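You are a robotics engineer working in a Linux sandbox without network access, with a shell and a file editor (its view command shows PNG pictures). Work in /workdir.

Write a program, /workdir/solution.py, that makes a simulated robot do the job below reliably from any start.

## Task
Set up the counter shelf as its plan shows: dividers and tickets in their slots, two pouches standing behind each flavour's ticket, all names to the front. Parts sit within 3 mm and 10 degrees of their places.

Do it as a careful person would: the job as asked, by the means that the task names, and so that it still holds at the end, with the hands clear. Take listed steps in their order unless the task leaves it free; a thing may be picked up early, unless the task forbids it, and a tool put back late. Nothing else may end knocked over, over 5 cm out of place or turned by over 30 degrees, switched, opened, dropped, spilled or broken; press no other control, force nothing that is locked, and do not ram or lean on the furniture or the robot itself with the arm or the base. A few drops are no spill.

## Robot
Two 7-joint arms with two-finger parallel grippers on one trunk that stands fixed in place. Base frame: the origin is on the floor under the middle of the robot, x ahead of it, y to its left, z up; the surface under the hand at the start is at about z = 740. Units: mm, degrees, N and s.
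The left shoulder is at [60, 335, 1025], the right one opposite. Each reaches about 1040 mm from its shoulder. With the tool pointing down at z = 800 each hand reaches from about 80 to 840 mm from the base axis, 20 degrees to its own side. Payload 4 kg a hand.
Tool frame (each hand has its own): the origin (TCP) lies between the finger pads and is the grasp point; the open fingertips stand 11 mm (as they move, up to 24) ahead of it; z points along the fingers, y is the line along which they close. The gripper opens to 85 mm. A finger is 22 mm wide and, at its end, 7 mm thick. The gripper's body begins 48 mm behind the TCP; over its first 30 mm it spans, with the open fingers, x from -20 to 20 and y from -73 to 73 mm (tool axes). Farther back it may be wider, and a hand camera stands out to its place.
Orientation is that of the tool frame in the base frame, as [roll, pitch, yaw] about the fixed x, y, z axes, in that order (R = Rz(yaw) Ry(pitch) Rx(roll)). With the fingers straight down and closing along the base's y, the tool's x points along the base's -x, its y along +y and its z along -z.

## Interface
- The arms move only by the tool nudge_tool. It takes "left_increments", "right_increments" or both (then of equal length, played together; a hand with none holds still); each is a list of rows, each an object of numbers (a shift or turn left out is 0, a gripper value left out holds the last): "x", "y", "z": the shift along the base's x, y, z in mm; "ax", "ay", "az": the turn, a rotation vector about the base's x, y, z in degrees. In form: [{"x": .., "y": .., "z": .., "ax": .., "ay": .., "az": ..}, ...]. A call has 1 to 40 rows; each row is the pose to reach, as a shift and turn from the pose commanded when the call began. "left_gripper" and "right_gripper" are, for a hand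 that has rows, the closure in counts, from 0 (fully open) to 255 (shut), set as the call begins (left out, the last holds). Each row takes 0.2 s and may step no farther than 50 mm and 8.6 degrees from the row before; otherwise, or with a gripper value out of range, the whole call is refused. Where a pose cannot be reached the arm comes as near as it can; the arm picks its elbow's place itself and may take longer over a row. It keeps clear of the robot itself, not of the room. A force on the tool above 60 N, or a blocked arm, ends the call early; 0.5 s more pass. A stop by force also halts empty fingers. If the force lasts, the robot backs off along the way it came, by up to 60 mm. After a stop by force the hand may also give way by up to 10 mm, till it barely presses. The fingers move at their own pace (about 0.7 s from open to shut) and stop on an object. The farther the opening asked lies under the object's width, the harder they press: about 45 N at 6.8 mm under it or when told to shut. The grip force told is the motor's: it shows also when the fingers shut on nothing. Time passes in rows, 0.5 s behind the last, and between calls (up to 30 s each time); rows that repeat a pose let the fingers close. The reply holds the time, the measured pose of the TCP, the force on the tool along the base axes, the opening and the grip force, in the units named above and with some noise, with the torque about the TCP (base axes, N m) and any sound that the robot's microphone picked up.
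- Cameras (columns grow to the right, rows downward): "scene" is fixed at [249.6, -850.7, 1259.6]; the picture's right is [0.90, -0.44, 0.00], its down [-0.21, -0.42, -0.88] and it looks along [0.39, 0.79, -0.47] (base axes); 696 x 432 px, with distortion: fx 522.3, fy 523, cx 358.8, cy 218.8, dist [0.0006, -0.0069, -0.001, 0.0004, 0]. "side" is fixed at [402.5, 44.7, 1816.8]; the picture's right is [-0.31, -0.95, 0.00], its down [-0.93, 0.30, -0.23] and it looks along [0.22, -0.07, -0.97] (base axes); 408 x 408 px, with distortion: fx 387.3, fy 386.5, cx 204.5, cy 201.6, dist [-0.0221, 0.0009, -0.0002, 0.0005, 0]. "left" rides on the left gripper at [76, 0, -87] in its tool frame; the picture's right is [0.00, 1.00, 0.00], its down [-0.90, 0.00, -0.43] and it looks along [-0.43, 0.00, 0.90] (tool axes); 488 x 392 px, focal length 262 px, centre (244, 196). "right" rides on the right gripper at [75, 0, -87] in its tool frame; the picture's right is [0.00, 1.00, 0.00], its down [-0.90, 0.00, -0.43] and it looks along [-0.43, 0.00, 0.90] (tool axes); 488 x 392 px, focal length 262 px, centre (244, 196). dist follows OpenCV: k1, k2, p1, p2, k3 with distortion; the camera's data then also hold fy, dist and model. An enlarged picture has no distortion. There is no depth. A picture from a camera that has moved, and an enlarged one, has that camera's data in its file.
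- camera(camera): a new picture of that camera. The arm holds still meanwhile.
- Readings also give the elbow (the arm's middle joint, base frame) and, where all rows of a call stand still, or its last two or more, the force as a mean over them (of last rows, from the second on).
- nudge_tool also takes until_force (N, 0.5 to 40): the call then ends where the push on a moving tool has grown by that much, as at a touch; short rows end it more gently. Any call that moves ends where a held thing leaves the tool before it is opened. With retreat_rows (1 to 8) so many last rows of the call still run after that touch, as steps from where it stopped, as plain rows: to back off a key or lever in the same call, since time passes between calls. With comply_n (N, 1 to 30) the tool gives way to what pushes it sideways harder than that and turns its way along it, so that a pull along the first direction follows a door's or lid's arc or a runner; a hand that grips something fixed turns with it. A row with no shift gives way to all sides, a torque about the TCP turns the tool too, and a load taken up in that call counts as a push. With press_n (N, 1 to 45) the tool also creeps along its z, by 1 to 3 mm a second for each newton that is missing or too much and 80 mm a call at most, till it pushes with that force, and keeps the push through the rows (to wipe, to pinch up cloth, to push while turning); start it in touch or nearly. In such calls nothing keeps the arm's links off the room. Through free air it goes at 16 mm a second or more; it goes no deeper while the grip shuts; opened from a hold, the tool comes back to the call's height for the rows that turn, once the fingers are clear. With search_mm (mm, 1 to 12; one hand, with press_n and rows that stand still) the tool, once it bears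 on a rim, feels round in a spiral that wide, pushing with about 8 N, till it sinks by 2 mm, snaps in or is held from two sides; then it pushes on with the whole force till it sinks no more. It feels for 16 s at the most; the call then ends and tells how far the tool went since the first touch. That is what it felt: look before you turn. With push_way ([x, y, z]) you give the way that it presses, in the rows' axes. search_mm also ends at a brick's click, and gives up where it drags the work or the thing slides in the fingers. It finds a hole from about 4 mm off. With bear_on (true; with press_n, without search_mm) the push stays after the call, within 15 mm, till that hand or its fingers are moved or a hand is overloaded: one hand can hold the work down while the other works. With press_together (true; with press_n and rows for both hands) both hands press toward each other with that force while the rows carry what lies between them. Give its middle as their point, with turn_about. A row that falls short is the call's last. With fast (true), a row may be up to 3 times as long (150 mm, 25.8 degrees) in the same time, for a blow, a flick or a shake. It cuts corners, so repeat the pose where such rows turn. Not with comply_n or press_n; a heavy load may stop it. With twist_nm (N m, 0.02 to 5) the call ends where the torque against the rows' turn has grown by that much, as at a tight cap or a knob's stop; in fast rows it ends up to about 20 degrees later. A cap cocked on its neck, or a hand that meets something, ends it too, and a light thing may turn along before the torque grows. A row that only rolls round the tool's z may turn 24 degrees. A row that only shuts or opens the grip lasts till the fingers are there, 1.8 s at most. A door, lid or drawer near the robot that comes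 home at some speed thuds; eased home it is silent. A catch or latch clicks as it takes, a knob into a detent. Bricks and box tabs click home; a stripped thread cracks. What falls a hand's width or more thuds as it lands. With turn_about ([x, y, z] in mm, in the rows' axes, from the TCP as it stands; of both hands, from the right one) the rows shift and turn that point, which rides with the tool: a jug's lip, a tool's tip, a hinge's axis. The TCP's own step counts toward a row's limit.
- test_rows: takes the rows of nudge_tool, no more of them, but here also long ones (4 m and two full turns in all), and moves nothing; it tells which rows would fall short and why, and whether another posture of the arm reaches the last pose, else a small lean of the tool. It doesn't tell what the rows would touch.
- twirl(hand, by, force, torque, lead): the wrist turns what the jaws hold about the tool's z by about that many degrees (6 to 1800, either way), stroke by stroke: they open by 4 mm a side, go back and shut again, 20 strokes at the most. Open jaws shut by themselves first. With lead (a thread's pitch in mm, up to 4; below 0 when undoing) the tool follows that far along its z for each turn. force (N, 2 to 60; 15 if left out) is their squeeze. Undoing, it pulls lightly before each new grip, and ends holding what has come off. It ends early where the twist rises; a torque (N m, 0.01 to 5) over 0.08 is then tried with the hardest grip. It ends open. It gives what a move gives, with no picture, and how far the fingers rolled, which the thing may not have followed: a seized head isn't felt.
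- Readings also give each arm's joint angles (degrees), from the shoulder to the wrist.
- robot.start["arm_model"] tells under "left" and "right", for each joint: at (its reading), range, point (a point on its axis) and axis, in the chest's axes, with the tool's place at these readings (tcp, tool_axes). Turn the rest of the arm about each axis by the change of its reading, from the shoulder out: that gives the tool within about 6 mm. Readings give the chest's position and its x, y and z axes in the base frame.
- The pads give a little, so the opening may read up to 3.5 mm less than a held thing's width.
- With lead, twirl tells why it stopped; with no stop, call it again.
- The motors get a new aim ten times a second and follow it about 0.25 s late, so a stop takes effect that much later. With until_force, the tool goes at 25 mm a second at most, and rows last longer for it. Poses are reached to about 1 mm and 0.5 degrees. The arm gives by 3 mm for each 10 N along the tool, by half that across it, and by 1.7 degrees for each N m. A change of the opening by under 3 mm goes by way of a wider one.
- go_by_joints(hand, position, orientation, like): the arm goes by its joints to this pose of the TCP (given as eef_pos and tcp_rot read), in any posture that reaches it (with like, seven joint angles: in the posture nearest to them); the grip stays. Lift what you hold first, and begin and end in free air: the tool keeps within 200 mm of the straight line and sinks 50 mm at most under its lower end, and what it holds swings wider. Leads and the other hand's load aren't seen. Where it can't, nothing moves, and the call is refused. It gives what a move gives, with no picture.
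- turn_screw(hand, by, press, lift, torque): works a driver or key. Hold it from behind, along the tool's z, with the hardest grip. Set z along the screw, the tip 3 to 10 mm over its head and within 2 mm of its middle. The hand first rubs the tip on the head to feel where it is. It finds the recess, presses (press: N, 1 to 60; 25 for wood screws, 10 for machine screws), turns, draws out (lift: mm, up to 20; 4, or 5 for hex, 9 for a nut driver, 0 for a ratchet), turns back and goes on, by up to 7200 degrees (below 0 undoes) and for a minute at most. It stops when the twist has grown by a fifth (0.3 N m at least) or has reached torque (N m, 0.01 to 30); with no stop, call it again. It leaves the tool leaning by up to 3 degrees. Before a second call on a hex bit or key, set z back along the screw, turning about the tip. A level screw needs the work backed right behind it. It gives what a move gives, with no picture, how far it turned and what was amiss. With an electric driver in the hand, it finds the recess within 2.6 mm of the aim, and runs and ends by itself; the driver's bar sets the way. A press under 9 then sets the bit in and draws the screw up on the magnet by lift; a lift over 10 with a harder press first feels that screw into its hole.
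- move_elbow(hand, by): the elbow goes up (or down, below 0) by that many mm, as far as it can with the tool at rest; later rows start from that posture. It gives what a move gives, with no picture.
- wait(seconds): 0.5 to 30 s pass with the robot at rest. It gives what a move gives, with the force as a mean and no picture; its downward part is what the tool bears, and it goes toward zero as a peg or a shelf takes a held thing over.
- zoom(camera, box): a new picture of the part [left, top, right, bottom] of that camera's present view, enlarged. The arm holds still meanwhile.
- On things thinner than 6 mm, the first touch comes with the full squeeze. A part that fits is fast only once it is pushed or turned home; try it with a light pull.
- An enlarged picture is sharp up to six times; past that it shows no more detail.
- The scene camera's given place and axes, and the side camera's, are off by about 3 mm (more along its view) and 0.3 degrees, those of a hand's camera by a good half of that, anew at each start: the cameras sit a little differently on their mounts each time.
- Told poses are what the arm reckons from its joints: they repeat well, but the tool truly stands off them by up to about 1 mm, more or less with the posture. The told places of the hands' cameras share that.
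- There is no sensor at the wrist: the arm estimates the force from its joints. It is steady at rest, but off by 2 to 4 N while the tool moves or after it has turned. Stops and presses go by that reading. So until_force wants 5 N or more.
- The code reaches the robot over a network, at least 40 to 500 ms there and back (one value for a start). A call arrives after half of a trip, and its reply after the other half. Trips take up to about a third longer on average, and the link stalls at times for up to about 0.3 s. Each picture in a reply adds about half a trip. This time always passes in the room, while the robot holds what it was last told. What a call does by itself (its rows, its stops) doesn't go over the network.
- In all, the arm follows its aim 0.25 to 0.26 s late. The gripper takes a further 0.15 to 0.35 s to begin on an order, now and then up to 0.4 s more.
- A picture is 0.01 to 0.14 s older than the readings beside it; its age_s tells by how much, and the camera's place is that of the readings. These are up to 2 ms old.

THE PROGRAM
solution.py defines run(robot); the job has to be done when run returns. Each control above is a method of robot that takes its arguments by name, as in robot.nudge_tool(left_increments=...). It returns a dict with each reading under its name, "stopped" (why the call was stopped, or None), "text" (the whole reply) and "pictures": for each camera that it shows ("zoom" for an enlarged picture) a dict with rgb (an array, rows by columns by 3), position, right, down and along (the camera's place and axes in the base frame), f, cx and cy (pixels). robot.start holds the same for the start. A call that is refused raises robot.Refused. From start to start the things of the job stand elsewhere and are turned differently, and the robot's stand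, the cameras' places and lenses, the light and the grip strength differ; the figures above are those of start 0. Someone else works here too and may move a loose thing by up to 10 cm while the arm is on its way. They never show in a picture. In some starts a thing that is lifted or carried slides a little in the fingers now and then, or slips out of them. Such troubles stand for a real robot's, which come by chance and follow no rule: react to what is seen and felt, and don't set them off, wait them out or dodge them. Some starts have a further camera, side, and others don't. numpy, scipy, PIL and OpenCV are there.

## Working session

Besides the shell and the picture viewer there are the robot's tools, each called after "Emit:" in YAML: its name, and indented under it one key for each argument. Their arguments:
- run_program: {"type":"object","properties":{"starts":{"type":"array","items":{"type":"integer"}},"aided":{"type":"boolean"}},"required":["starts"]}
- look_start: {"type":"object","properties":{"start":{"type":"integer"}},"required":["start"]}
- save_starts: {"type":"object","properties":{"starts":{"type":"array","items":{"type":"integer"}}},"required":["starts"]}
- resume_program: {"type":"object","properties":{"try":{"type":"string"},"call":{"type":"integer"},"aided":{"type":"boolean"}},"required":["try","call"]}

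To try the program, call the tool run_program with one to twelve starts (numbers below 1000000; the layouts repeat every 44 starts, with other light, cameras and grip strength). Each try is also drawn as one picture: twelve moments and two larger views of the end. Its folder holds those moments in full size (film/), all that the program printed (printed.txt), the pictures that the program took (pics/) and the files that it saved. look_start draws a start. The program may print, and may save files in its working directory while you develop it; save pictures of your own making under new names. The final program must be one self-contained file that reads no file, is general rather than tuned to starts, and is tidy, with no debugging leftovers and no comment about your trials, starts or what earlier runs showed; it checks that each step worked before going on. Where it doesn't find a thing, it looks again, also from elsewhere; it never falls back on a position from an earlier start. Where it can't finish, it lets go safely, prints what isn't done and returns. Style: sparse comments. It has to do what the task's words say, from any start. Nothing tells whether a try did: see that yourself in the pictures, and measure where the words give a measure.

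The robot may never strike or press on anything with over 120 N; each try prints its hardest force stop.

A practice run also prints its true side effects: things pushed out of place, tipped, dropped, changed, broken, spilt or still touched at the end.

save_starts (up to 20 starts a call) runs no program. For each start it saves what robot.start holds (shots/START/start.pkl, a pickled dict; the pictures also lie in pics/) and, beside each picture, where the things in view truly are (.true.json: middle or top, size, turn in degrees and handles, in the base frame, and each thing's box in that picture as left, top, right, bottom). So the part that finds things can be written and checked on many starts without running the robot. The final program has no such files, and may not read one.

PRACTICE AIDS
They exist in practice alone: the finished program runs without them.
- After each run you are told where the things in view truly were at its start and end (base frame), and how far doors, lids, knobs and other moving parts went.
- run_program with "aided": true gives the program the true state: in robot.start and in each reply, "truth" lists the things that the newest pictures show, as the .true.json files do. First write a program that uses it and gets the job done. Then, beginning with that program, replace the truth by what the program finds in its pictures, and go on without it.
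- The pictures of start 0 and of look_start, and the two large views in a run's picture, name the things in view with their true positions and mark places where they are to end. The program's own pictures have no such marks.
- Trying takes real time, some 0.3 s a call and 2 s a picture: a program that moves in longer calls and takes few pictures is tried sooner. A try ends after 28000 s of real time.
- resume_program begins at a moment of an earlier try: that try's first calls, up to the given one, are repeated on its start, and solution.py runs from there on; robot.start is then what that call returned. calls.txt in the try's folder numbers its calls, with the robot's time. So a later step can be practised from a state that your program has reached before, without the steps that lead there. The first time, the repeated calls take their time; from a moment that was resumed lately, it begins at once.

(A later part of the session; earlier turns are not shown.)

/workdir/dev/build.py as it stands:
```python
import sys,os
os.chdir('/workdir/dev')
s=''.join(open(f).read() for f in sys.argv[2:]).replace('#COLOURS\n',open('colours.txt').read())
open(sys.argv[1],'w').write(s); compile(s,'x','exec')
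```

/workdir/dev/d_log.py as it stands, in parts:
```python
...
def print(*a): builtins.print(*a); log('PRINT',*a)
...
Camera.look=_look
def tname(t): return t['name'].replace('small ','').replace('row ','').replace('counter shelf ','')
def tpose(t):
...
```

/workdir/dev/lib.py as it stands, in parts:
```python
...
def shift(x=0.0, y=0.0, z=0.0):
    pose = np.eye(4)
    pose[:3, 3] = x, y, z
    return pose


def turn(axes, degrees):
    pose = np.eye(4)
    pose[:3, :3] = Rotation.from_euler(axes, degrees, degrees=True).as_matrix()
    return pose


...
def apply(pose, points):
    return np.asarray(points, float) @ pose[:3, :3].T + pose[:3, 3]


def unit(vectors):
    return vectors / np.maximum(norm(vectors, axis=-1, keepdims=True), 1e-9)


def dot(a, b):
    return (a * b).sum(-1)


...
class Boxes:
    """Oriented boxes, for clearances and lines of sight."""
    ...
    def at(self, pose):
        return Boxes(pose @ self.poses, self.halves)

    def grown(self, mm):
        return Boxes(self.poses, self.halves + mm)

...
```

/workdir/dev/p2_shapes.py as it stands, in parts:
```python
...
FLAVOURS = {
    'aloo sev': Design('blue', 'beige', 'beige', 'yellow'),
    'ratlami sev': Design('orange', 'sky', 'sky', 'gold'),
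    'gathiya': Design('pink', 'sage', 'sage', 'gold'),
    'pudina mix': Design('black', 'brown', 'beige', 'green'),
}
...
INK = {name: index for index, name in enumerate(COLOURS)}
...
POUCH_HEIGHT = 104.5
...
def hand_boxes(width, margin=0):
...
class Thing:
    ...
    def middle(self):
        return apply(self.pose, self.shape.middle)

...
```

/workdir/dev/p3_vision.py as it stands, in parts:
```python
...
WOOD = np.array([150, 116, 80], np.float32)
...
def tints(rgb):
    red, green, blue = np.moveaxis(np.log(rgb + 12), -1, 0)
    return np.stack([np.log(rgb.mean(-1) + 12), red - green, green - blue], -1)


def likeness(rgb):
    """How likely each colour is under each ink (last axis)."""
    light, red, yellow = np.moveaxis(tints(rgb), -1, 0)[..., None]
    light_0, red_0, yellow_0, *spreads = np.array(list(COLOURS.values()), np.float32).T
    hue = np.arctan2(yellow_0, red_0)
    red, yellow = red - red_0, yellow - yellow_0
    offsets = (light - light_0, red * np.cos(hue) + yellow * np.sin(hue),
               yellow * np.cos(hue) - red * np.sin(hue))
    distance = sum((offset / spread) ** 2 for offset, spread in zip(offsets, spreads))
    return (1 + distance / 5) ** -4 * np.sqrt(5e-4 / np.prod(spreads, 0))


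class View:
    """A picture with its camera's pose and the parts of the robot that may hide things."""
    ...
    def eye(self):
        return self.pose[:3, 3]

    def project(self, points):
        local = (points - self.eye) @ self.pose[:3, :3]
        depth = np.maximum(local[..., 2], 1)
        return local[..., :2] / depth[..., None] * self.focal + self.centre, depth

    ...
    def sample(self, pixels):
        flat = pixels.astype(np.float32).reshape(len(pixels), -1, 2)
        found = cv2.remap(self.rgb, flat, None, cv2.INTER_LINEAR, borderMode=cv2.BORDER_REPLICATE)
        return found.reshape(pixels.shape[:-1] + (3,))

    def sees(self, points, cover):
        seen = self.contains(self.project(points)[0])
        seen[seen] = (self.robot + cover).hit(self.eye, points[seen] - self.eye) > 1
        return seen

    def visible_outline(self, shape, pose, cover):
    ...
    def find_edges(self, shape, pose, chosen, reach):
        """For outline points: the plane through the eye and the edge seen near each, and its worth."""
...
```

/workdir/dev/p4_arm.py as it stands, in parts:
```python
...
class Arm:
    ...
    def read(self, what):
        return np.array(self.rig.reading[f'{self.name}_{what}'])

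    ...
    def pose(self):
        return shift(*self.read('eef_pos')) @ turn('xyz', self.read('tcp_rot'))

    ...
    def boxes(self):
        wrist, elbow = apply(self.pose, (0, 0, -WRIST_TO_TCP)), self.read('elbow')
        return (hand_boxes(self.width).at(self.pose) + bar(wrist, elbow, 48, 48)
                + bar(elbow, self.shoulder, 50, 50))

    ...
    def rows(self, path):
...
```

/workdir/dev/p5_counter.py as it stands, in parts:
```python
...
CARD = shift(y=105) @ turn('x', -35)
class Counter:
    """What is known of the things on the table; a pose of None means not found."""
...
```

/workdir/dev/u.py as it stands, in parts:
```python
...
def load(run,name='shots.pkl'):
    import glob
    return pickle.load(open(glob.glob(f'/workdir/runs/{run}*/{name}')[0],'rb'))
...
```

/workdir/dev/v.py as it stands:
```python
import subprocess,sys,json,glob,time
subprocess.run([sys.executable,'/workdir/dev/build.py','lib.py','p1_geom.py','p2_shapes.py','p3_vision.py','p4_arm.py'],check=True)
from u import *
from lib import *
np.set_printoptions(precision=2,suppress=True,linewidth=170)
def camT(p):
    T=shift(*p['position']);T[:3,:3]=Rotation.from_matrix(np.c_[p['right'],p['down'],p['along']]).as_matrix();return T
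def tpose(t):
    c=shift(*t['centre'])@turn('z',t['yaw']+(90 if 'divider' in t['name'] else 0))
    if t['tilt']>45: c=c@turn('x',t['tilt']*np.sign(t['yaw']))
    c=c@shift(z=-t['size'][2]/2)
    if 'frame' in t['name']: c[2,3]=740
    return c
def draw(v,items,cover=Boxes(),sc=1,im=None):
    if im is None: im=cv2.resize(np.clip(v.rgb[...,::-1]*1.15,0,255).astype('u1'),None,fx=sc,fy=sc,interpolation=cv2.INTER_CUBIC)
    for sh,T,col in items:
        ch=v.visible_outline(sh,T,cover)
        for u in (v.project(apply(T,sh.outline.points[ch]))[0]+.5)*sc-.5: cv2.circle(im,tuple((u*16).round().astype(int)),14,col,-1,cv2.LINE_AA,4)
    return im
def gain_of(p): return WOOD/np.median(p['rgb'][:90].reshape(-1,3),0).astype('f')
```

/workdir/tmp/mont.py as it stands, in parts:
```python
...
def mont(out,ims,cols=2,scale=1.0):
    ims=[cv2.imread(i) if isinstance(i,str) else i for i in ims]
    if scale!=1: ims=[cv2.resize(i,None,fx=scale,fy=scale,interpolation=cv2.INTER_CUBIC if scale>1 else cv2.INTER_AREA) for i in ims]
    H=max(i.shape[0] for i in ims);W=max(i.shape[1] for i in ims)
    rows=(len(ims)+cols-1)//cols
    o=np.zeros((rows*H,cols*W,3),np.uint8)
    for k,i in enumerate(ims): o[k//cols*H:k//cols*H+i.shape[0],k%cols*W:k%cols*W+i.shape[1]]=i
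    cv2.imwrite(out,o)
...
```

```bash
cd /workdir/runs; grep -B9 -A4 "held thing left" 008_start3/log.txt | cut -c1-180; for d in 008*; do awk '/PICK/{n=$0;c=0} /_gripper/{c++; if(c==2){split($0,a," w "); match($0,/gripper.: [0-9]+/); print n, substr($0,RSTART+10,RLENGTH-10), a[2]}}' $d/log.txt | cut -c6-150; done | head -40
```

```text
PICK pudina mix pouch right [638.  269.  796.2] width 8.0 approach [-50.  -0. -87.]
    156.7 r n {'right_gripper': 164} [384.4, -416.3, 1141.9] q [ 54 -36  65 107  -2  65 -51] F [-0.1, 1.3, 2.1] w 30.0 0.0
    164.7 r n  [622.3, 232.4, 907.9] q [ 44  56  10  49 -29  51  41] F [-1.1, -0.6, 0.4] w 30.0 0.1
  TRUTH pudina mix pouch [638.0, 269.0, 796.0] -113.0 0 off [ 0.   0.  -0.2]
    166.4 r n  [627.2, 244.1, 886.3] q [ 44  60  10  46 -29  50  40] F [-0.3, 1.0, 1.8] w 30.0 0.1
    168.7 r n {'until_force': 12} [634.5, 259.8, 856.7] q [ 44  64  10  42 -28  50  39] F [0.4, -0.5, 0.1] w 30.0 0.1
    170.7 r n {'right_gripper': 245} [634.5, 259.7, 856.5] q [ 44  64  10  42 -28  50  39] F [0.2, -0.7, 0.4] w 7.6 30.5
    172.7 r n {'until_force': 15} [634.1, 260.6, 881.8] q [ 44  63  11  40 -28  53  38] F [0.4, 0.5, -1.0] w 7.6 31.0
    175.8 r n  [638.1, 184.3, 1030.7] q [ 39  51  12  38 -28  69  42] F [0.7, -1.3, -0.3] w 3.1 0.0 heard: thud
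PRINT right hand: stopped in row 10 (right hand): the held thing left the tool; the commanded pose is now the measured one
    177.5 r n {'right_gripper': 164} [635.3, 188.6, 1030.5] q [ 39  51  12  37 -28  69  42] F [-0.1, 0.5, -0.6] w 30.4 0.0
    178.9 r n  [624.7, 160.4, 1083.6] q [ 37  46  11  37 -27  74  41] F [0.4, 0.5, -1.6] w 30.4 0.1
    184.8 r n  [381.9, -412.6, 1141.5] q [  7  -8  54 108 -36  79 -12] F [1.4, 0.3, -0.3] w 30.4 0.1
  TRUTH pudina mix pouch [641.0, 150.0, 755.0] -175.0 97 off [   3.  -119.   -41.2]
--
PICK pudina mix pouch right [ 538.2 -483.   755. ] width 61.9 approach [ -0.  94. -34.]
    188.6 r n {'right_gripper': 34} [381.9, -412.8, 1141.5] q [  7  -8  54 108 -36  79 -12] F [1.0, 0.0, -0.1] w 74.3 0.2
    193.6 r n  [570.6, -482.0, 821.2] q [ -1  66  38  49 -24  98  27] F [0.6, 1.2, 0.2] w 74.3 0.2
  TRUTH pudina mix pouch [538.0, -483.0, 755.0] -92.0 97 off [-0.2  0.   0. ]
    195.5 r n  [559.0, -482.0, 799.1] q [  0  67  39  54 -25  94  28] F [0.4, 1.7, 1.9] w 74.3 0.0
    197.8 r n {'until_force': 12} [543.8, -481.8, 767.3] q [  1  68  39  59 -25  88  30] F [-1.2, -0.6, -0.7] w 74.3 0.1
    200.0 r n {'right_gripper': 84} [543.8, -481.9, 767.5] q [  1  68  39  59 -25  88  30] F [-0.9, -0.3, -1.2] w 64.5 35.9
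    202.0 r n {'until_force': 15} [544.3, -482.6, 792.9] q [  1  66  39  59 -24  90  29] F [0.2, -0.1, -2.6] w 64.5 35.7
    204.9 r n  [503.3, -373.0, 860.2] q [  6  56  31  67 -22  97  48] F [1.7, -0.5, -0.9] w 57.1 0.1
PRINT right hand: stopped in row 9 (right hand): the held thing left the tool; the commanded pose is now the measured one
    206.4 r n {'right_gripper': 34} [503.5, -374.6, 860.0] q [  6  56  31  67 -22  97  48] F [0.0, -0.7, -0.8] w 74.3 0.0
    207.8 r n  [534.3, -382.6, 911.5] q [  3  56  31  54 -22 108  45] F [0.3, -0.2, -0.1] w 74.3 0.1
    213.6 r n  [384.0, -417.0, 1141.7] q [  5  -6  53 107 -37  80 -10] F [1.7, -0.6, -0.1] w 74.3 0.0
  TRUTH pudina mix pouch [580.0, -453.0, 755.0] -99.0 97 off [41.8 30.   0. ]
aloo sev pouch right [ 639.  -498.   795.8] width 68.0 approach [ -0.  26. -97.] 66 68.0 12.6
ratlami sev pouch right [648.  154.  796.8] width 8.0 approach [-50.  -0. -87.] 245 8.8 15.8
gathiya pouch right [ 648.  -397.   796.2] width 8.0 approach [  -0.   -0. -100.] 245 6.4 17.9
pudina mix pouch left [648.  232.  796.2] width 64.4 approach [ -0.  82. -57.] 77 65.6 18.8
aloo sev pouch right [ 655.  -496.   795.8] width 68.0 approach [ -0.  17. -98.] 66 68.0 21.2
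ratlami sev pouch left [648.  154.  796.8] width 68.0 approach [ -0.  26. -97.] 66 67.6 20.7
gathiya pouch right [ 663.  -395.   796.2] width 8.0 approach [  -0.   -0. -100.] 245 6.1 35.5
pudina mix pouch right [638.  269.  796.2] width 8.0 approach [-50.  -0. -87.] 245 7.6 30.5
pudina mix pouch right [ 538.2 -483.   755. ] width 61.9 approach [ -0.  94. -34.] 84 64.5 35.9
pudina mix pouch left [641.  149.8 755. ] width 61.9 approach [ -0.  98. -17.] 84 64.9 35.5
pudina mix pouch left [ 356.1 -292.8  751. ] width 61.9 approach [ -0.  94. -34.] 84 64.5 36.6
aloo sev pouch left [528.8 262.  755. ] width 61.9 approach [ -0.  94. -34.] 84 64.5 35.8
aloo sev pouch left [ 298.  -381.   791.8] width 68.0 approach [ -0.  42. -91.] 66 68.0 21.3
aloo sev pouch right [ 697.  -443.   795.8] width 68.0 approach [ -0.  42. -91.] 66 68.0 8.8
ratlami sev pouch left [698.  204.  796.8] width 68.0 approach [ -0.  34. -94.] 66 67.6 9.1
gathiya pouch right [ 688.  -343.   796.2] width 8.0 approach [-34.  -0. -94.] 245 7.6 9.4
pudina mix pouch left [697.  307.  796.2] width 68.0 approach [  -0.   -0. -100.] 66 67.6 9.3
pudina mix pouch right [407.    9.  792.2] width 8.0 approach [-17.  -0. -98.] 245 5.2 5.3
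pudina mix pouch right [407.    9.  792.2] width 8.0 approach [-17.  -0. -98.] 245 5.2 3.6
pudina mix pouch right [407.   10.  792.2] width 8.0 approach [-17.  -0. -98.] 245 5.6 3.7
aloo sev pouch left [578.8 312.  755. ] width 61.9 approach [ -0.  97. -26.] 84 64.4 14.9
aloo sev pouch left [ 348.  -329.   791.8] width 68.0 approach [ -0.  34. -94.] 66 68.0 8.6
ratlami sev pouch right [ 570.8 -355.   755. ] width 61.9 approach [ -0. -94. -34.] 84 64.4 15.6
ratlami sev pouch right [348.  191.  792.8] width 68.0 approach [ -0.  17. -98.] 66 68.0 9.6
gathiya pouch left [579.2 201.  754. ] width 61.9 approach [ -0. -97. -26.] 84 64.4 16.4
gathiya pouch right [ 347.  -330.   792.2] width 8.0 approach [-17.  -0. -98.] 245 7.2 8.0
pudina mix pouch right [ 580.2 -452.   755. ] width 61.9 approach [ -0.  97. -26.] 84 64.4 15.2
pudina mix pouch right [349.  191.  792.2] width 8.0 approach [  -0.   -0. -100.] 164 30.0 0.1
pudina mix pouch right [349.  191.  792.2] width 8.0 approach [  -0.   -0. -100.] 164 30.0 0.1
pudina mix pouch right [349.  191.  792.2] width 8.0 approach [  -0.   -0. -100.] 164 30.0 0.1
pudina mix pouch right [349.  191.  792.2] width 8.0 approach [  -0.   -0. -100.] 164 30.0 0.1
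pudina mix pouch right [349.  191.  792.2] width 8.0 approach [  -0.   -0. -100.] 164 30.0 0.0
pudina mix pouch right [349.  191.  792.2] width 8.0 approach [  -0.   -0. -100.] 164 30.0 0.1
pudina mix pouch right [349.  191.  792.2] width 8.0 approach [  -0.   -0. -100.] 164 30.0 0.1
pudina mix pouch right [349.  191.  792.2] width 8.0 approach [  -0.   -0. -100.] 164 30.0 0.0
pudina mix pouch right [349.  191.  792.2] width 8.0 approach [  -0.   -0. -100.] 164 30.0 0.1
pudina mix pouch right [349.  191.  792.2] width 8.0 approach [  -0.   -0. -100.] 164 30.0 0.1
```

```bash
cd /workdir/dev && python3 - <<'E'
s=open('p3_vision.py').read()
s=s.replace('''def likeness(rgb):''','''def balance(rgb):
    """The gains that give the table, which fills most of the picture, its known colour."""
    colours = rgb.reshape(-1, 3)
    _, red, yellow = tints(colours).T
    wooden = (red > 0.06) & (yellow > 0.15)
    return WOOD / np.median(colours[wooden], 0) if wooden.mean() > 0.02 else np.float32(1)


def likeness(rgb):''')
open('p3_vision.py','w').write(s)
E
sed -i "s/'p4_arm.py'\]/'p4_arm.py','p5_counter.py','p6_job.py']/" v.py
cat >> v.py <<'E'
def tname(t): return t['name'].replace('small ','').replace('row ','').replace('counter shelf ','')
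class Run:
    def __init__(s,name):
        s.name=name;s.start,s.S=load(name); s.gain={}
        for i,p in enumerate(s.S):
            if p['f']<263 and p['cam'] not in s.gain: s.gain[p['cam']]=balance(cv2.imdecode(p['png'],1).astype('f'))
        s.things=s.start.get('truth') or []
        s.frame=tpose(s.things[0]) if s.things else None
    def view(s,i):
        p=dict(s.S[i]);p['rgb']=cv2.imdecode(p['png'],1);v=View(p,p['pose'].copy(),s.gain[p['cam']],Boxes(*p['boxes']));v.p=p;v.index=i;return v
    def truth(s,i): return [Thing(tname(t),C.shapes.get(tname(t),C.frame.shape),tpose(t)) for t in s.S[i]['truth']]
C=Counter(None)
E
cat > t3.py <<'E'
from v import *
R=Run('007');print(R.gain,[(i,p['cam'][0],p['tag']) for i,p in enumerate(R.S)][:30])
ims=[]
for i in (2,3,4,5,8,9,10,11,12,13,14,15,34,37,38,39):
    v=R.view(i);th=R.truth(i)+[Thing(n,s.shape,T) for (n,T),s in zip(R.S[20]['known'][1:4],C.fixtures[1:])]
    im=None
    for t in th: im=draw(v,[(t.shape,t.pose,(0,255,0))],sum((o.boxes() for o in th if o is not t),Boxes()),im=im)
    ims.append(im)
mont('../tmp/a.png',ims,4)
E
python3 t3.py
```

```text
{'left': array([0.99, 0.94, 0.88], dtype=float32), 'right': array([0.94, 0.85, 0.75], dtype=float32)} [(0, 'l', ''), (1, 'r', ''), (2, 'l', ''), (3, 'r', ''), (4, 'l', ''), (5, 'r', ''), (6, 'l', ''), (7, 'r', ''), (8, 'l', ''), (9, 'r', ''), (10, 'l', ('at', 2, 'left')), (11, 'l', ('load', 2, 'left')), (12, 'r', ('load', 2, 'left')), (13, 'l', ('load', 2, 'left')), (14, 'r', ('load', 2, 'left')), (15, 'l', ('at', 2, 'left')), (16, 'l', ''), (17, 'r', ''), (18, 'r', ('at', 0, 'right')), (19, 'r', ('load', 0, 'right')), (20, 'l', ('load', 0, 'right')), (21, 'r', ('load', 0, 'right')), (22, 'l', ('load', 0, 'right')), (23, 'r', ('at', 0, 'right')), (24, 'l', ''),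 (25, 'r', ''), (26, 'r', ('at', 1, 'right')), (27, 'r', ('load', 1, 'right')), (28, 'l', ('load', 1, 'right')), (29, 'r', ('load', 1, 'right'))]
```

View /workdir/tmp/a.png

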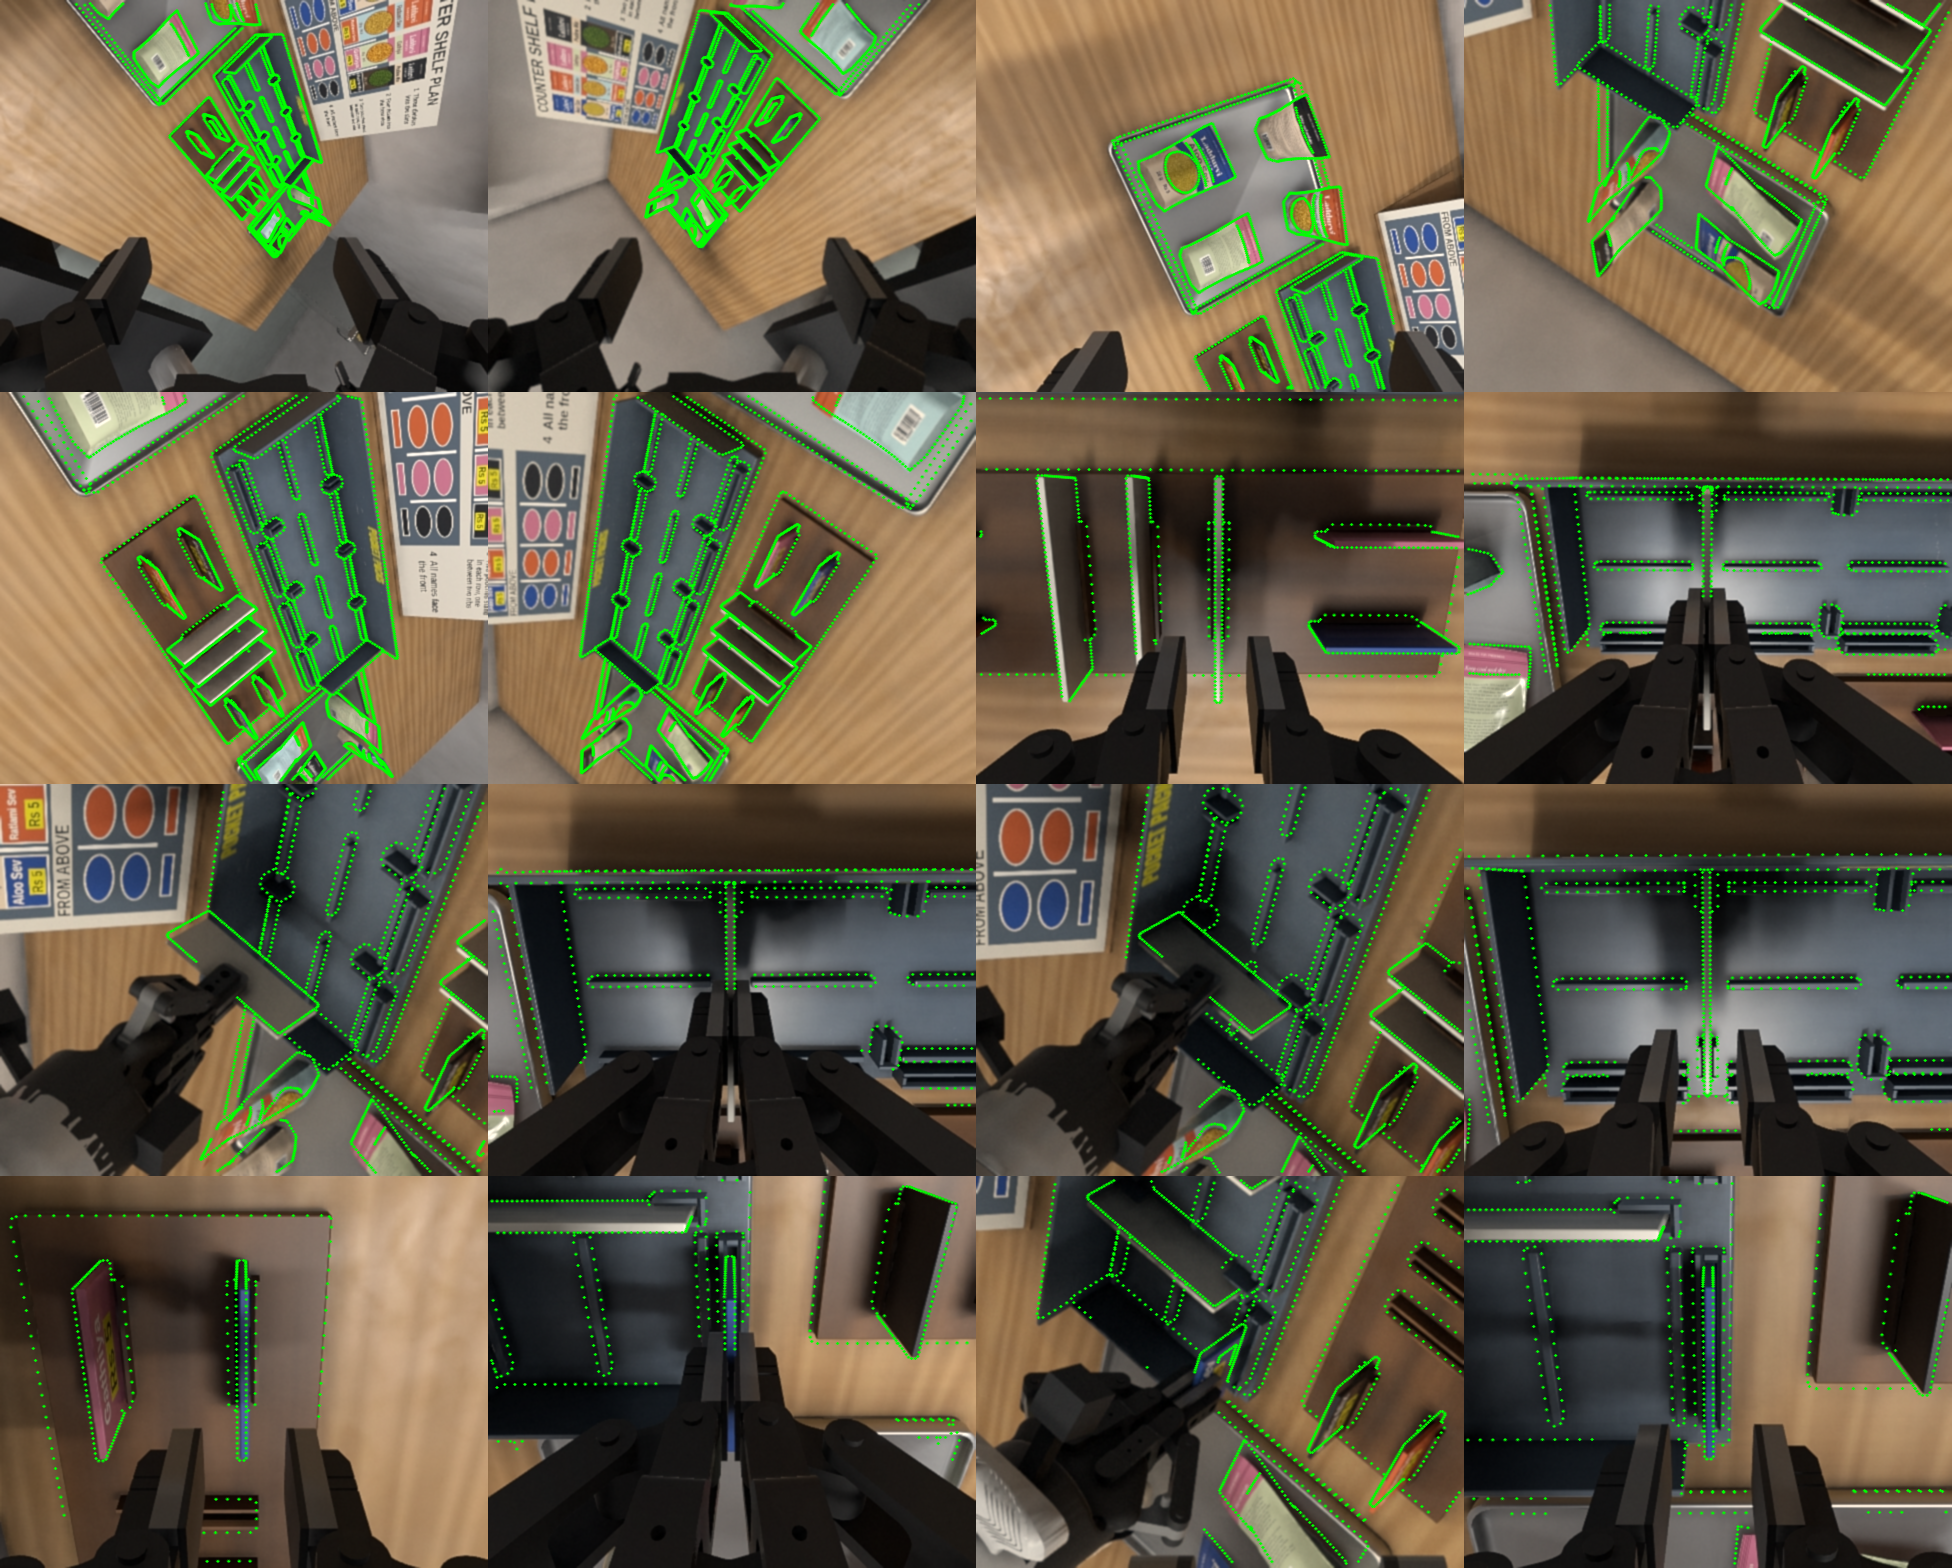

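```bash
cd /workdir/dev && cat >> v.py <<'E'
def rect(v,T,ra,rb,s,gain=1.3,grid=10):
    """picture resampled on the x-z plane of T (z up)"""
    A,B=np.meshgrid(np.arange(ra[0],ra[1],1/s),np.arange(rb[1],rb[0],-1/s))
    im=np.clip(v.sample(v.project(apply(T,np.stack([A,0*A,B],-1)))[0])[...,::-1]*gain,0,255).astype('u1').copy()
    xs=range(-(-ra[0]//grid)*grid,ra[1],grid);zs=range(-(-rb[0]//grid)*grid,rb[1],grid)
    for x in xs:
        cv2.putText(im,str(x),(int((x-ra[0])*s)-8,12),0,.38,(0,255,255))
        for z in zs: cv2.drawMarker(im,(int((x-ra[0])*s),int((rb[1]-z)*s)),(0,0,255),0,5)
    for z in zs: cv2.putText(im,str(z),(0,int((rb[1]-z)*s)+4),0,.38,(0,255,255))
    return im
E
cat > t4.py <<'E'
from v import *
ims=[];c=[]
for n in('007','008_start3','008_start7','008_start1'):
  R=Run(n)
  for i in range(2,len(R.S)):
    v=R.view(i);th=R.truth(i)
    for t in th:
        if 'ticket' in t.name:
            d=v.eye-t.middle();cov=sum((o.boxes() for o in th if o is not t),Boxes())
            if v.sees(apply(t.pose,[(x,0,z) for x in(-25,25) for z in(16,30)]),cov).all(): c.append((dot(unit(d),t.pose[:3,1])*v.focal/norm(d),t.name,R,i,t.pose))
for nm in FLAVOURS:
    for f in(min,max):
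        s,_,R,i,T=f([x for x in c if nm in x[1]],key=lambda x:x[0]); ims.append(rect(R.view(i),T@shift(y=1.5*np.sign(s)),(-40,40),(-6,44),6,1.8))
R=Run('007')
for i in(64,65): ims.append(rect(R.view(i),R.S[20]['known'][1][1]@shift(z=18)@turn('x',-90),(-170,20),(-60,60),2.5,1.6,20))
for i in(2,3): ims.append(rect(R.view(i),R.frame@CARD,(-240,240),(-20,280),1,1,40))
mont('../tmp/a.png',ims,4)
E
python3 t4.py
cat > t5.py <<'E'
from v import *
D={}
def add(v,th):
    for t in th:
        if abs(t.pose[2,2])<.99 and not(-.2<t.pose[2,2]<-.1 and abs(t.pose[1,0])>.95): continue
        k=t.shape.skin;P=apply(t.pose,k.points);N=k.normals@t.pose[:3,:3].T
        ok=dot(N,unit(v.eye-P))>.3; cov=sum((o.boxes().grown(3) for o in th if o is not t),Boxes())
        if 'pouch' not in t.name and 'frame' not in t.name: ok&=P[:,2]>762
        if not ok.any(): continue
        ok&=v.sees(P,cov)
        if not ok.any(): continue
        X=np.c_[tints(v.sample(v.project(P[ok])[0])),N[ok,2]]
        for ink in set(k.inks[ok]): D.setdefault((list(INK)[ink],t.name.split()[-1]),[]).append(X[k.inks[ok]==ink])
for s in range(32):
    d=pickle.load(open(f'../shots/{s}/start.pkl','rb'))
    th=[Thing(tname(t),C.shapes.get(tname(t),C.frame.shape),tpose(t)) for t in json.load(open(f'../shots/{s}/pics/000_scene.true.json'))['things']]
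    for h in('left','right'):
        p=d['pictures'][h];T=shift(*d[h+'_eef_pos'])@turn('xyz',d[h+'_tcp_rot']);g=balance(p['rgb'].astype('f'))
        if s<6: print(g,end='')
        add(View(p,camT(p),g,hand_boxes(85).at(T).grown(4)),th)
for n in('007','008_start3','008_start7','008_start1'):
    R=Run(n); print(R.gain,[balance(R.start['pictures'][h]['rgb'].astype('f')) for h in('left','right')])
    for i in range(2,len(R.S)): add(R.view(i),R.truth(i))
pickle.dump(D,open('../tmp/col.pkl','wb'))
for k in sorted(D):
    X=np.vstack(D[k])
    for nm,m in(('top',X[:,3]>.6),('side',X[:,3]<=.6)):
        if m.sum()>20: print('%-20s'%' '.join(k),'%4s'%nm,'%6d'%m.sum(),*[np.percentile(X[m,j],[5,25,50,75,95]) for j in range(3)])
E
python3 t5.py
```

```text
[1.06 1.04 1.03][1.01 0.98 0.95][0.93 0.87 0.83][1.13 1.07 1.05][1.01 0.97 0.9 ][1.04 0.95 0.87][1.23 1.09 0.98][1.26 1.1  0.96][1.14 1.15 1.13][1.03 0.94 0.86][0.91 0.87 0.82][0.91 0.87 0.83]{'left': array([0.99, 0.94, 0.88], dtype=float32), 'right': array([0.94, 0.85, 0.75], dtype=float32)} [array([1.01, 0.97, 0.9 ], dtype=float32), array([1.04, 0.95, 0.87], dtype=float32)]
{'left': array([1.2 , 1.06, 0.95], dtype=float32), 'right': array([1.14, 0.99, 0.86], dtype=float32)} [array([1.23, 1.09, 0.98], dtype=float32), array([1.26, 1.1 , 0.96], dtype=float32)]
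{'left': array([1.17, 1.06, 0.99], dtype=float32), 'right': array([0.73, 0.67, 0.62], dtype=float32)} [array([1.26, 1.17, 1.11], dtype=float32), array([0.74, 0.67, 0.62], dtype=float32)]
{'left': array([0.92, 0.85, 0.82], dtype=float32), 'right': array([0.86, 0.81, 0.78], dtype=float32)} [array([0.93, 0.87, 0.83], dtype=float32), array([1.13, 1.07, 1.05], dtype=float32)]
beige pouch           top   4473 [4.31 4.72 4.91 5.09 5.25] [-0.05  0.07  0.1   0.11  0.13] [-0.22  0.05  0.11  0.14  0.31]
beige pouch          side  16797 [3.93 4.45 4.68 4.88 5.07] [-0.    0.08  0.1   0.12  0.18] [-0.08  0.09  0.13  0.16  0.27]
black pouch           top   5071 [3.67 3.97 4.22 4.65 5.06] [-0.03  0.01  0.02  0.04  0.1 ] [-0.06 -0.02  0.01  0.03  0.13]
black pouch          side   5520 [3.51 3.79 4.12 4.59 5.  ] [-0.05  0.03  0.06  0.15  0.24] [-0.07  0.02  0.05  0.16  0.33]
black ticket          top   3132 [3.86 4.06 4.16 4.29 4.79] [0.01 0.1  0.14 0.21 0.26] [-0.01  0.06  0.09  0.21  0.36]
black ticket         side   4902 [3.26 3.67 4.04 4.28 4.55] [0.06 0.09 0.12 0.2  0.26] [0.03 0.08 0.15 0.22 0.51]
blue pouch            top   4449 [4.24 4.42 4.55 4.73 4.99] [-0.37 -0.2  -0.09 -0.01  0.08] [-0.53 -0.4  -0.26 -0.11  0.05]
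blue pouch           side  10492 [3.94 4.33 4.49 4.7  5.07] [-0.46 -0.29 -0.15  0.01  0.12] [-0.58 -0.49 -0.35 -0.12  0.11]
blue ticket           top   2824 [4.1  4.45 4.58 4.67 4.76] [-0.25 -0.13 -0.03  0.1   0.23] [-0.45 -0.37 -0.3  -0.16  0.14]
blue ticket          side   3487 [3.57 4.07 4.45 4.65 4.84] [-0.18 -0.07 -0.01  0.05  0.18] [-0.41 -0.33 -0.23 -0.08  0.18]
brown pouch           top   2390 [3.78 3.99 4.11 4.26 4.65] [-0.13  0.07  0.14  0.18  0.21] [0.04 0.14 0.18 0.23 0.62]
brown pouch          side   3444 [3.39 3.73 3.92 4.1  4.46] [-0.19  0.04  0.1   0.14  0.22] [-0.    0.06  0.11  0.19  0.63]
gold pouch           side   8323 [4.34 4.57 4.69 4.78 4.91] [0.08 0.23 0.26 0.34 0.43] [0.08 0.55 0.74 0.85 1.02]
green pouch           top   1944 [3.9  4.08 4.2  4.31 4.47] [-0.25 -0.21 -0.19 -0.13  0.03] [0.17 0.48 0.68 0.82 1.02]
green pouch          side   2405 [3.7  3.95 4.07 4.17 4.28] [-0.27 -0.23 -0.2  -0.09  0.09] [0.18 0.56 0.72 0.84 0.97]
orange pouch          top   3820 [4.38 4.58 4.71 4.83 4.98] [0.22 0.41 0.51 0.59 0.67] [0.1  0.19 0.27 0.35 0.46]
orange pouch         side  10070 [4.13 4.5  4.63 4.78 5.08] [0.05 0.3  0.5  0.63 0.69] [0.04 0.16 0.31 0.39 0.49]
orange ticket         top   2849 [4.19 4.61 4.78 4.86 4.95] [0.24 0.45 0.52 0.57 0.6 ] [0.25 0.32 0.35 0.37 0.39]
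orange ticket        side   3952 [3.69 4.08 4.46 4.69 4.83] [0.23 0.38 0.52 0.6  0.67] [0.17 0.29 0.36 0.43 0.63]
pink pouch            top   4669 [4.52 4.72 4.86 4.97 5.1 ] [0.09 0.35 0.43 0.48 0.52] [-0.17 -0.13 -0.09 -0.05  0.06]
pink pouch           side   8056 [4.43 4.75 4.88 4.99 5.18] [0.11 0.31 0.44 0.5  0.54] [-0.16 -0.13 -0.09 -0.02  0.17]
pink ticket           top   3090 [4.26 4.67 4.91 5.01 5.1 ] [0.27 0.38 0.4  0.42 0.46] [-0.11 -0.08 -0.05  0.02  0.21]
pink ticket          side   4806 [3.93 4.37 4.62 4.79 4.96] [0.23 0.31 0.42 0.48 0.53] [-0.12 -0.08 -0.04  0.03  0.3 ]
sage pouch            top  14227 [4.78 5.01 5.12 5.2  5.33] [-0.02 -0.01  0.    0.02  0.07] [0.06 0.16 0.18 0.19 0.21]
sage pouch           side  16570 [4.17 4.62 4.83 4.99 5.14] [-0.03 -0.01  0.    0.02  0.25] [0.05 0.14 0.18 0.2  0.25]
sky pouch             top  11791 [4.84 5.06 5.17 5.24 5.36] [-0.12 -0.11 -0.09 -0.07  0.03] [-0.01  0.    0.01  0.03  0.07]
sky pouch            side  15214 [4.07 4.51 4.71 4.92 5.12] [-0.13 -0.11 -0.07  0.03  0.33] [-0.02  0.    0.02  0.07  0.36]
slate frame           top 103325 [3.7  4.19 4.42 4.57 4.72] [-0.12 -0.09 -0.08 -0.06  0.05] [-0.11 -0.08 -0.06 -0.05  0.04]
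slate frame          side  55059 [3.5  3.94 4.18 4.34 4.55] [-0.14 -0.1  -0.08  0.02  0.14] [-0.12 -0.09 -0.07  0.01  0.19]
white divider         top  16794 [4.2  4.83 5.12 5.24 5.35] [0.01 0.05 0.07 0.08 0.14] [0.04 0.07 0.08 0.1  0.15]
white divider        side  83530 [3.96 4.26 4.48 4.63 5.01] [-0.01  0.06  0.09  0.11  0.17] [0.02 0.08 0.11 0.12 0.18]
yellow pouch          top   2038 [4.46 4.67 4.79 4.86 4.96] [0.06 0.14 0.15 0.16 0.17] [0.05 0.48 0.74 0.82 0.88]
yellow pouch         side   4996 [4.18 4.47 4.63 4.73 4.87] [0.02 0.13 0.15 0.16 0.19] [-0.09  0.46  0.72  0.81  0.88]
yellow ticket        side   1668 [3.97 4.26 4.43 4.56 4.71] [0.03 0.1  0.14 0.24 0.48] [-0.06  0.36  0.59  0.84  1.05]
```

View /workdir/tmp/a.png

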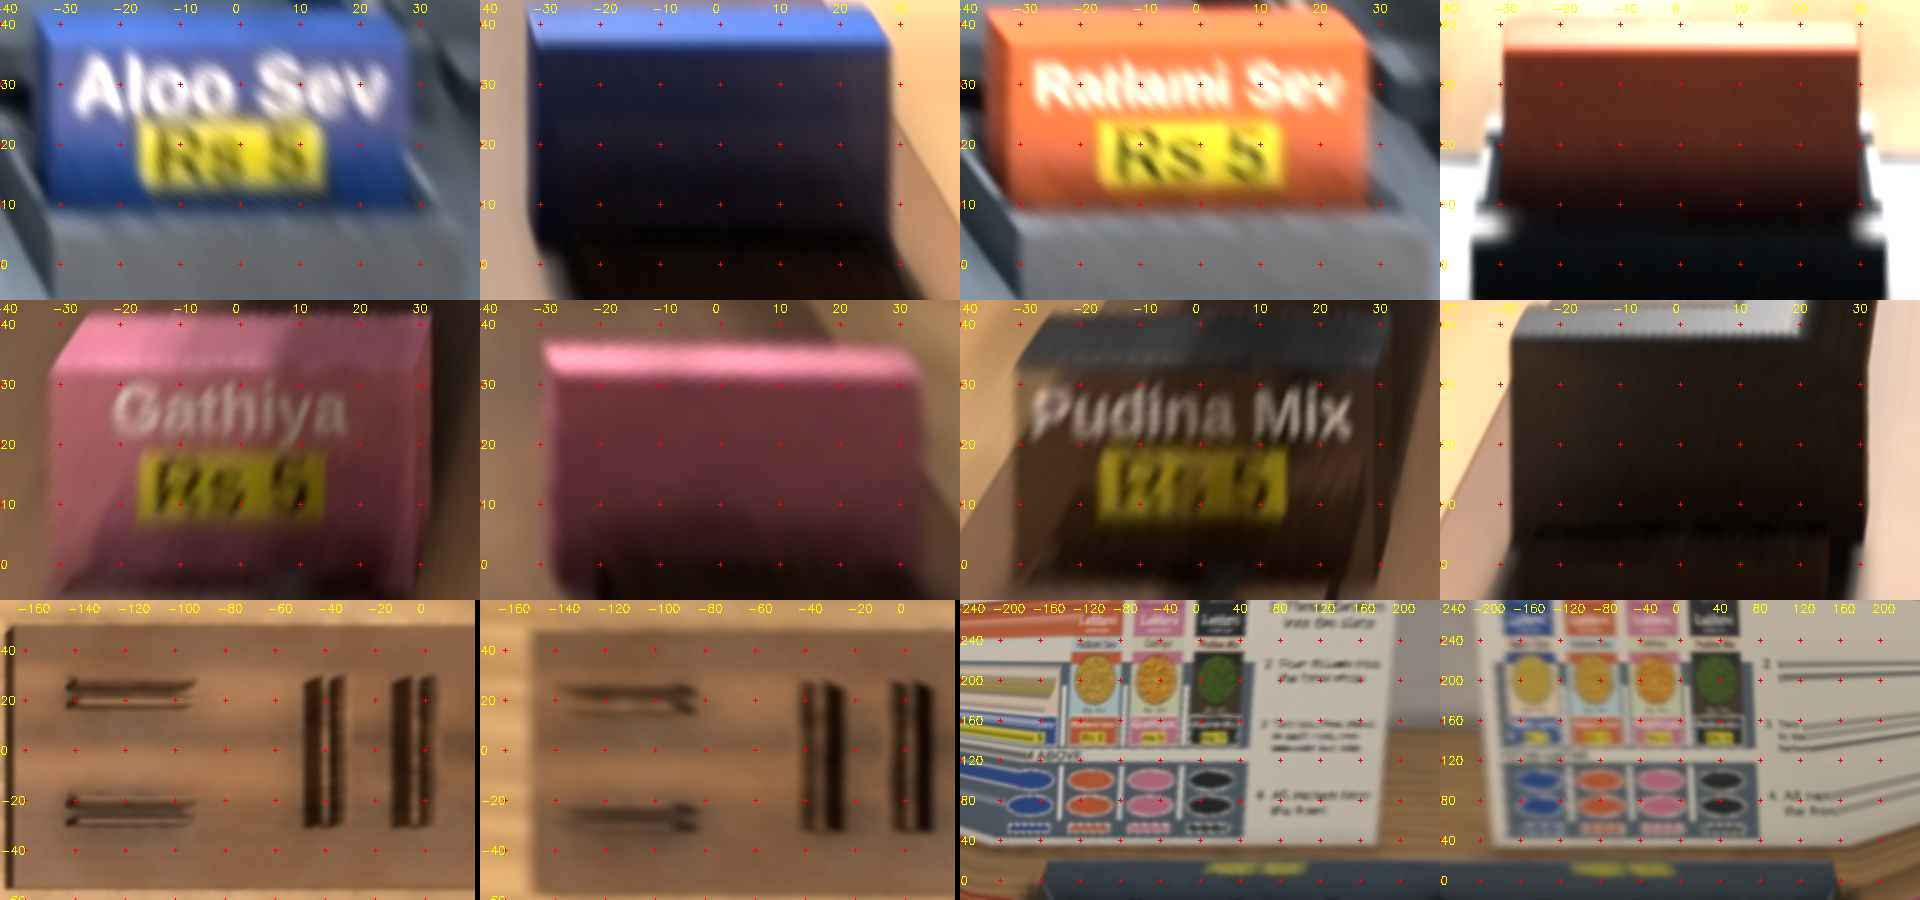

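```bash
cd /workdir/dev && python3 -c "
import json,collections
c=collections.Counter()
for s in range(32):
    for t in json.load(open(f'/workdir/shots/{s}/pics/000_scene.true.json'))['things']:
        if 'pouch' in t['name']: c[t['name'],tuple(t['size']),t['tilt'],tuple(t['foot_top_z'])]+=1
for k in sorted(c): print(k,c[k])
"
cat > t6.py <<'E'
from v import *
from scipy.optimize import least_squares
import copy
obs={f:[] for f in FLAVOURS}
for n in('007','008_start3','008_start7','008_start1'):
    R=Run(n)
    for i in range(4,len(R.S)):
        p=R.S[i]
        if not p['tag'] and i>9 and i%3: continue
        v=R.view(i);th=R.truth(i)
        for t,tt in zip(th,p['truth']):
            if 'pouch' not in t.name or not(tt['tilt']==0 or (95<tt['tilt']<101 and abs(abs(tt['yaw'])-90)<12)): continue
            cov=sum((o.boxes().grown(2) for o in th if o is not t),Boxes())
            d=norm(v.eye-t.middle())
            if d<700 and v.focal/d>1 and len(v.visible_outline(t.shape,t.pose,cov))>60: obs[t.name[:-6]].append((v,t.pose,cov))
H=POUCH_HEIGHT
names='sd0 sd1 sd2 h lean twist y0 leanx w0 w1 w2 back hi lo dz rx rz'.split()
def deform(o,P,k,q):
    x,y,z=P.T;u=z/H;b=[(1-u)**2,2*u*(1-u),u*u]
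    z=z+q[11]*(k==1)+q[12]*(k==2)+q[13]*(k==3)+(k==4)*(q[14]+q[16]*(z-36.5)/20.5)+(k==0)*q[3]*u
    x=np.where(k==4,x*(1+q[15]/23),x*(1+np.dot(q[8:11],b)/32))
    return np.c_[x+q[7]*u*u,y*(1+np.dot(q[:3],b)/14)+q[4]*u*u+q[5]*x/34*u*u+q[6],z]
for f in FLAVOURS:
    sh=C.shapes[f+' pouch'];o=sh.outline;P=o.points;pr=dot(o.normals,o.beyond)<-.999999
    pr&=np.abs(o.normals[:,2])>.05
    k=np.where(~pr,0,np.where(np.abs(P[:,2]-81.5)<.01,1,np.where(np.abs(P[:,2]-71.5)<.01,2,np.where(np.abs(P[:,2]-59.5)<.01,3,4))))
    q=np.zeros(17);O=obs[f];O=[O[i] for i in np.argsort([norm(v.eye-T[:3,3])/v.focal for v,T,_ in O])[:60]];off=np.zeros((len(O),3))
    for reach in(5,3,2,2):
        s2=copy.copy(sh);s2.outline=o._replace(points=deform(o,P,k,q));rows=[]
        for j,(v,T,cov) in enumerate(O):
            ch=v.visible_outline(s2,shift(*off[j])@T,cov);pl,w,g=v.find_edges(s2,shift(*off[j])@T,ch,reach)
            rows.append((ch,pl@T[:3,:3],pl@(T[:3,3]-v.eye),w/(.3+g**2),np.full(len(ch),j),pl))
        ch,N,c,w,J,pl=map(np.concatenate,zip(*rows))
        for it in range(6):
            Q=deform(o,P,k,q);r=dot(Q[ch],N)+c+dot(off[J],pl)
            A=np.zeros((len(r),17+3*len(O)))
            for m in range(17): A[:,m]=dot((deform(o,P,k,q+np.eye(17)[m]*.1)-Q)[ch],N)*10
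            for m in range(3): A[np.arange(len(r)),17+3*J+m]=pl[:,m]
            W=w/(1+(r/(reach/2.5))**2)**2;L=np.diag(np.r_[np.full(17,1.),np.full(3*len(O),10.)]);x=np.r_[q,off.ravel()]
            x-=np.linalg.solve(A.T*W@A+L,A.T*W@r+L@x);q=x[:17];off=x[17:].reshape(-1,3)
    print(f,len(O),dict(zip(names,q.round(1).tolist())),'off',off.mean(0),off.std(0),'mad',np.median(np.abs(r[w>.5])).round(2))
E
python3 t6.py
```

```text
('small aloo sev pouch', (68.0, 29.0, 105.0), 0, (744.0, 849.0)) 32
('small aloo sev pouch', (68.0, 29.0, 105.0), 98, (732.0, 777.0)) 32
('small gathiya pouch', (68.0, 29.0, 104.0), 0, (744.0, 848.0)) 32
('small gathiya pouch', (68.0, 29.0, 104.0), 100, (731.0, 778.0)) 32
('small pudina mix pouch', (68.0, 29.0, 104.0), 0, (744.0, 848.0)) 32
('small pudina mix pouch', (68.0, 29.0, 104.0), 97, (732.0, 777.0)) 32
('small ratlami sev pouch', (68.0, 29.0, 105.0), 0, (744.0, 849.0)) 32
('small ratlami sev pouch', (68.0, 29.0, 105.0), 98, (733.0, 776.0)) 32
aloo sev 60 {'sd0': -1.4, 'sd1': 1.5, 'sd2': 1.9, 'h': 0.3, 'lean': 3.1, 'twist': -0.9, 'y0': -1.1, 'leanx': 0.2, 'w0': -1.4, 'w1': -0.7, 'w2': 0.2, 'back': 1.1, 'hi': -1.9, 'lo': -1.7, 'dz': -1.9, 'rx': -0.2, 'rz': -0.6} off [ 0.03  0.03 -0.02] [0.41 0.32 0.32] mad 0.48
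ratlami sev 60 {'sd0': 2.7, 'sd1': 1.3, 'sd2': 3.5, 'h': 0.3, 'lean': -3.2, 'twist': 0.8, 'y0': 1.6, 'leanx': 0.2, 'w0': -1.4, 'w1': -1.1, 'w2': -0.2, 'back': -2.6, 'hi': -1.1, 'lo': -1.5, 'dz': -3.1, 'rx': -0.4, 'rz': 1.2} off [-0.03  0.11  0.03] [0.54 0.32 0.31] mad 0.42
gathiya 44 {'sd0': 0.4, 'sd1': 1.9, 'sd2': 1.7, 'h': -0.4, 'lean': 1.7, 'twist': -2.7, 'y0': -0.5, 'leanx': -0.3, 'w0': -0.4, 'w1': -0.9, 'w2': 0.2, 'back': -2.2, 'hi': -1.7, 'lo': -1.3, 'dz': -2.0, 'rx': 0.3, 'rz': 0.6} off [-0.12  0.04  0.03] [0.52 0.27 0.25] mad 0.53
pudina mix 31 {'sd0': 0.7, 'sd1': -2.2, 'sd2': -2.8, 'h': -0.7, 'lean': -1.1, 'twist': -0.9, 'y0': 0.2, 'leanx': -0.7, 'w0': -0.2, 'w1': -2.3, 'w2': -0.5, 'back': 0.0, 'hi': -1.2, 'lo': -1.6, 'dz': -3.1, 'rx': 0.5, 'rz': 0.6} off [ 0.09 -0.02  0.04] [0.48 0.41 0.21] mad 0.43
```

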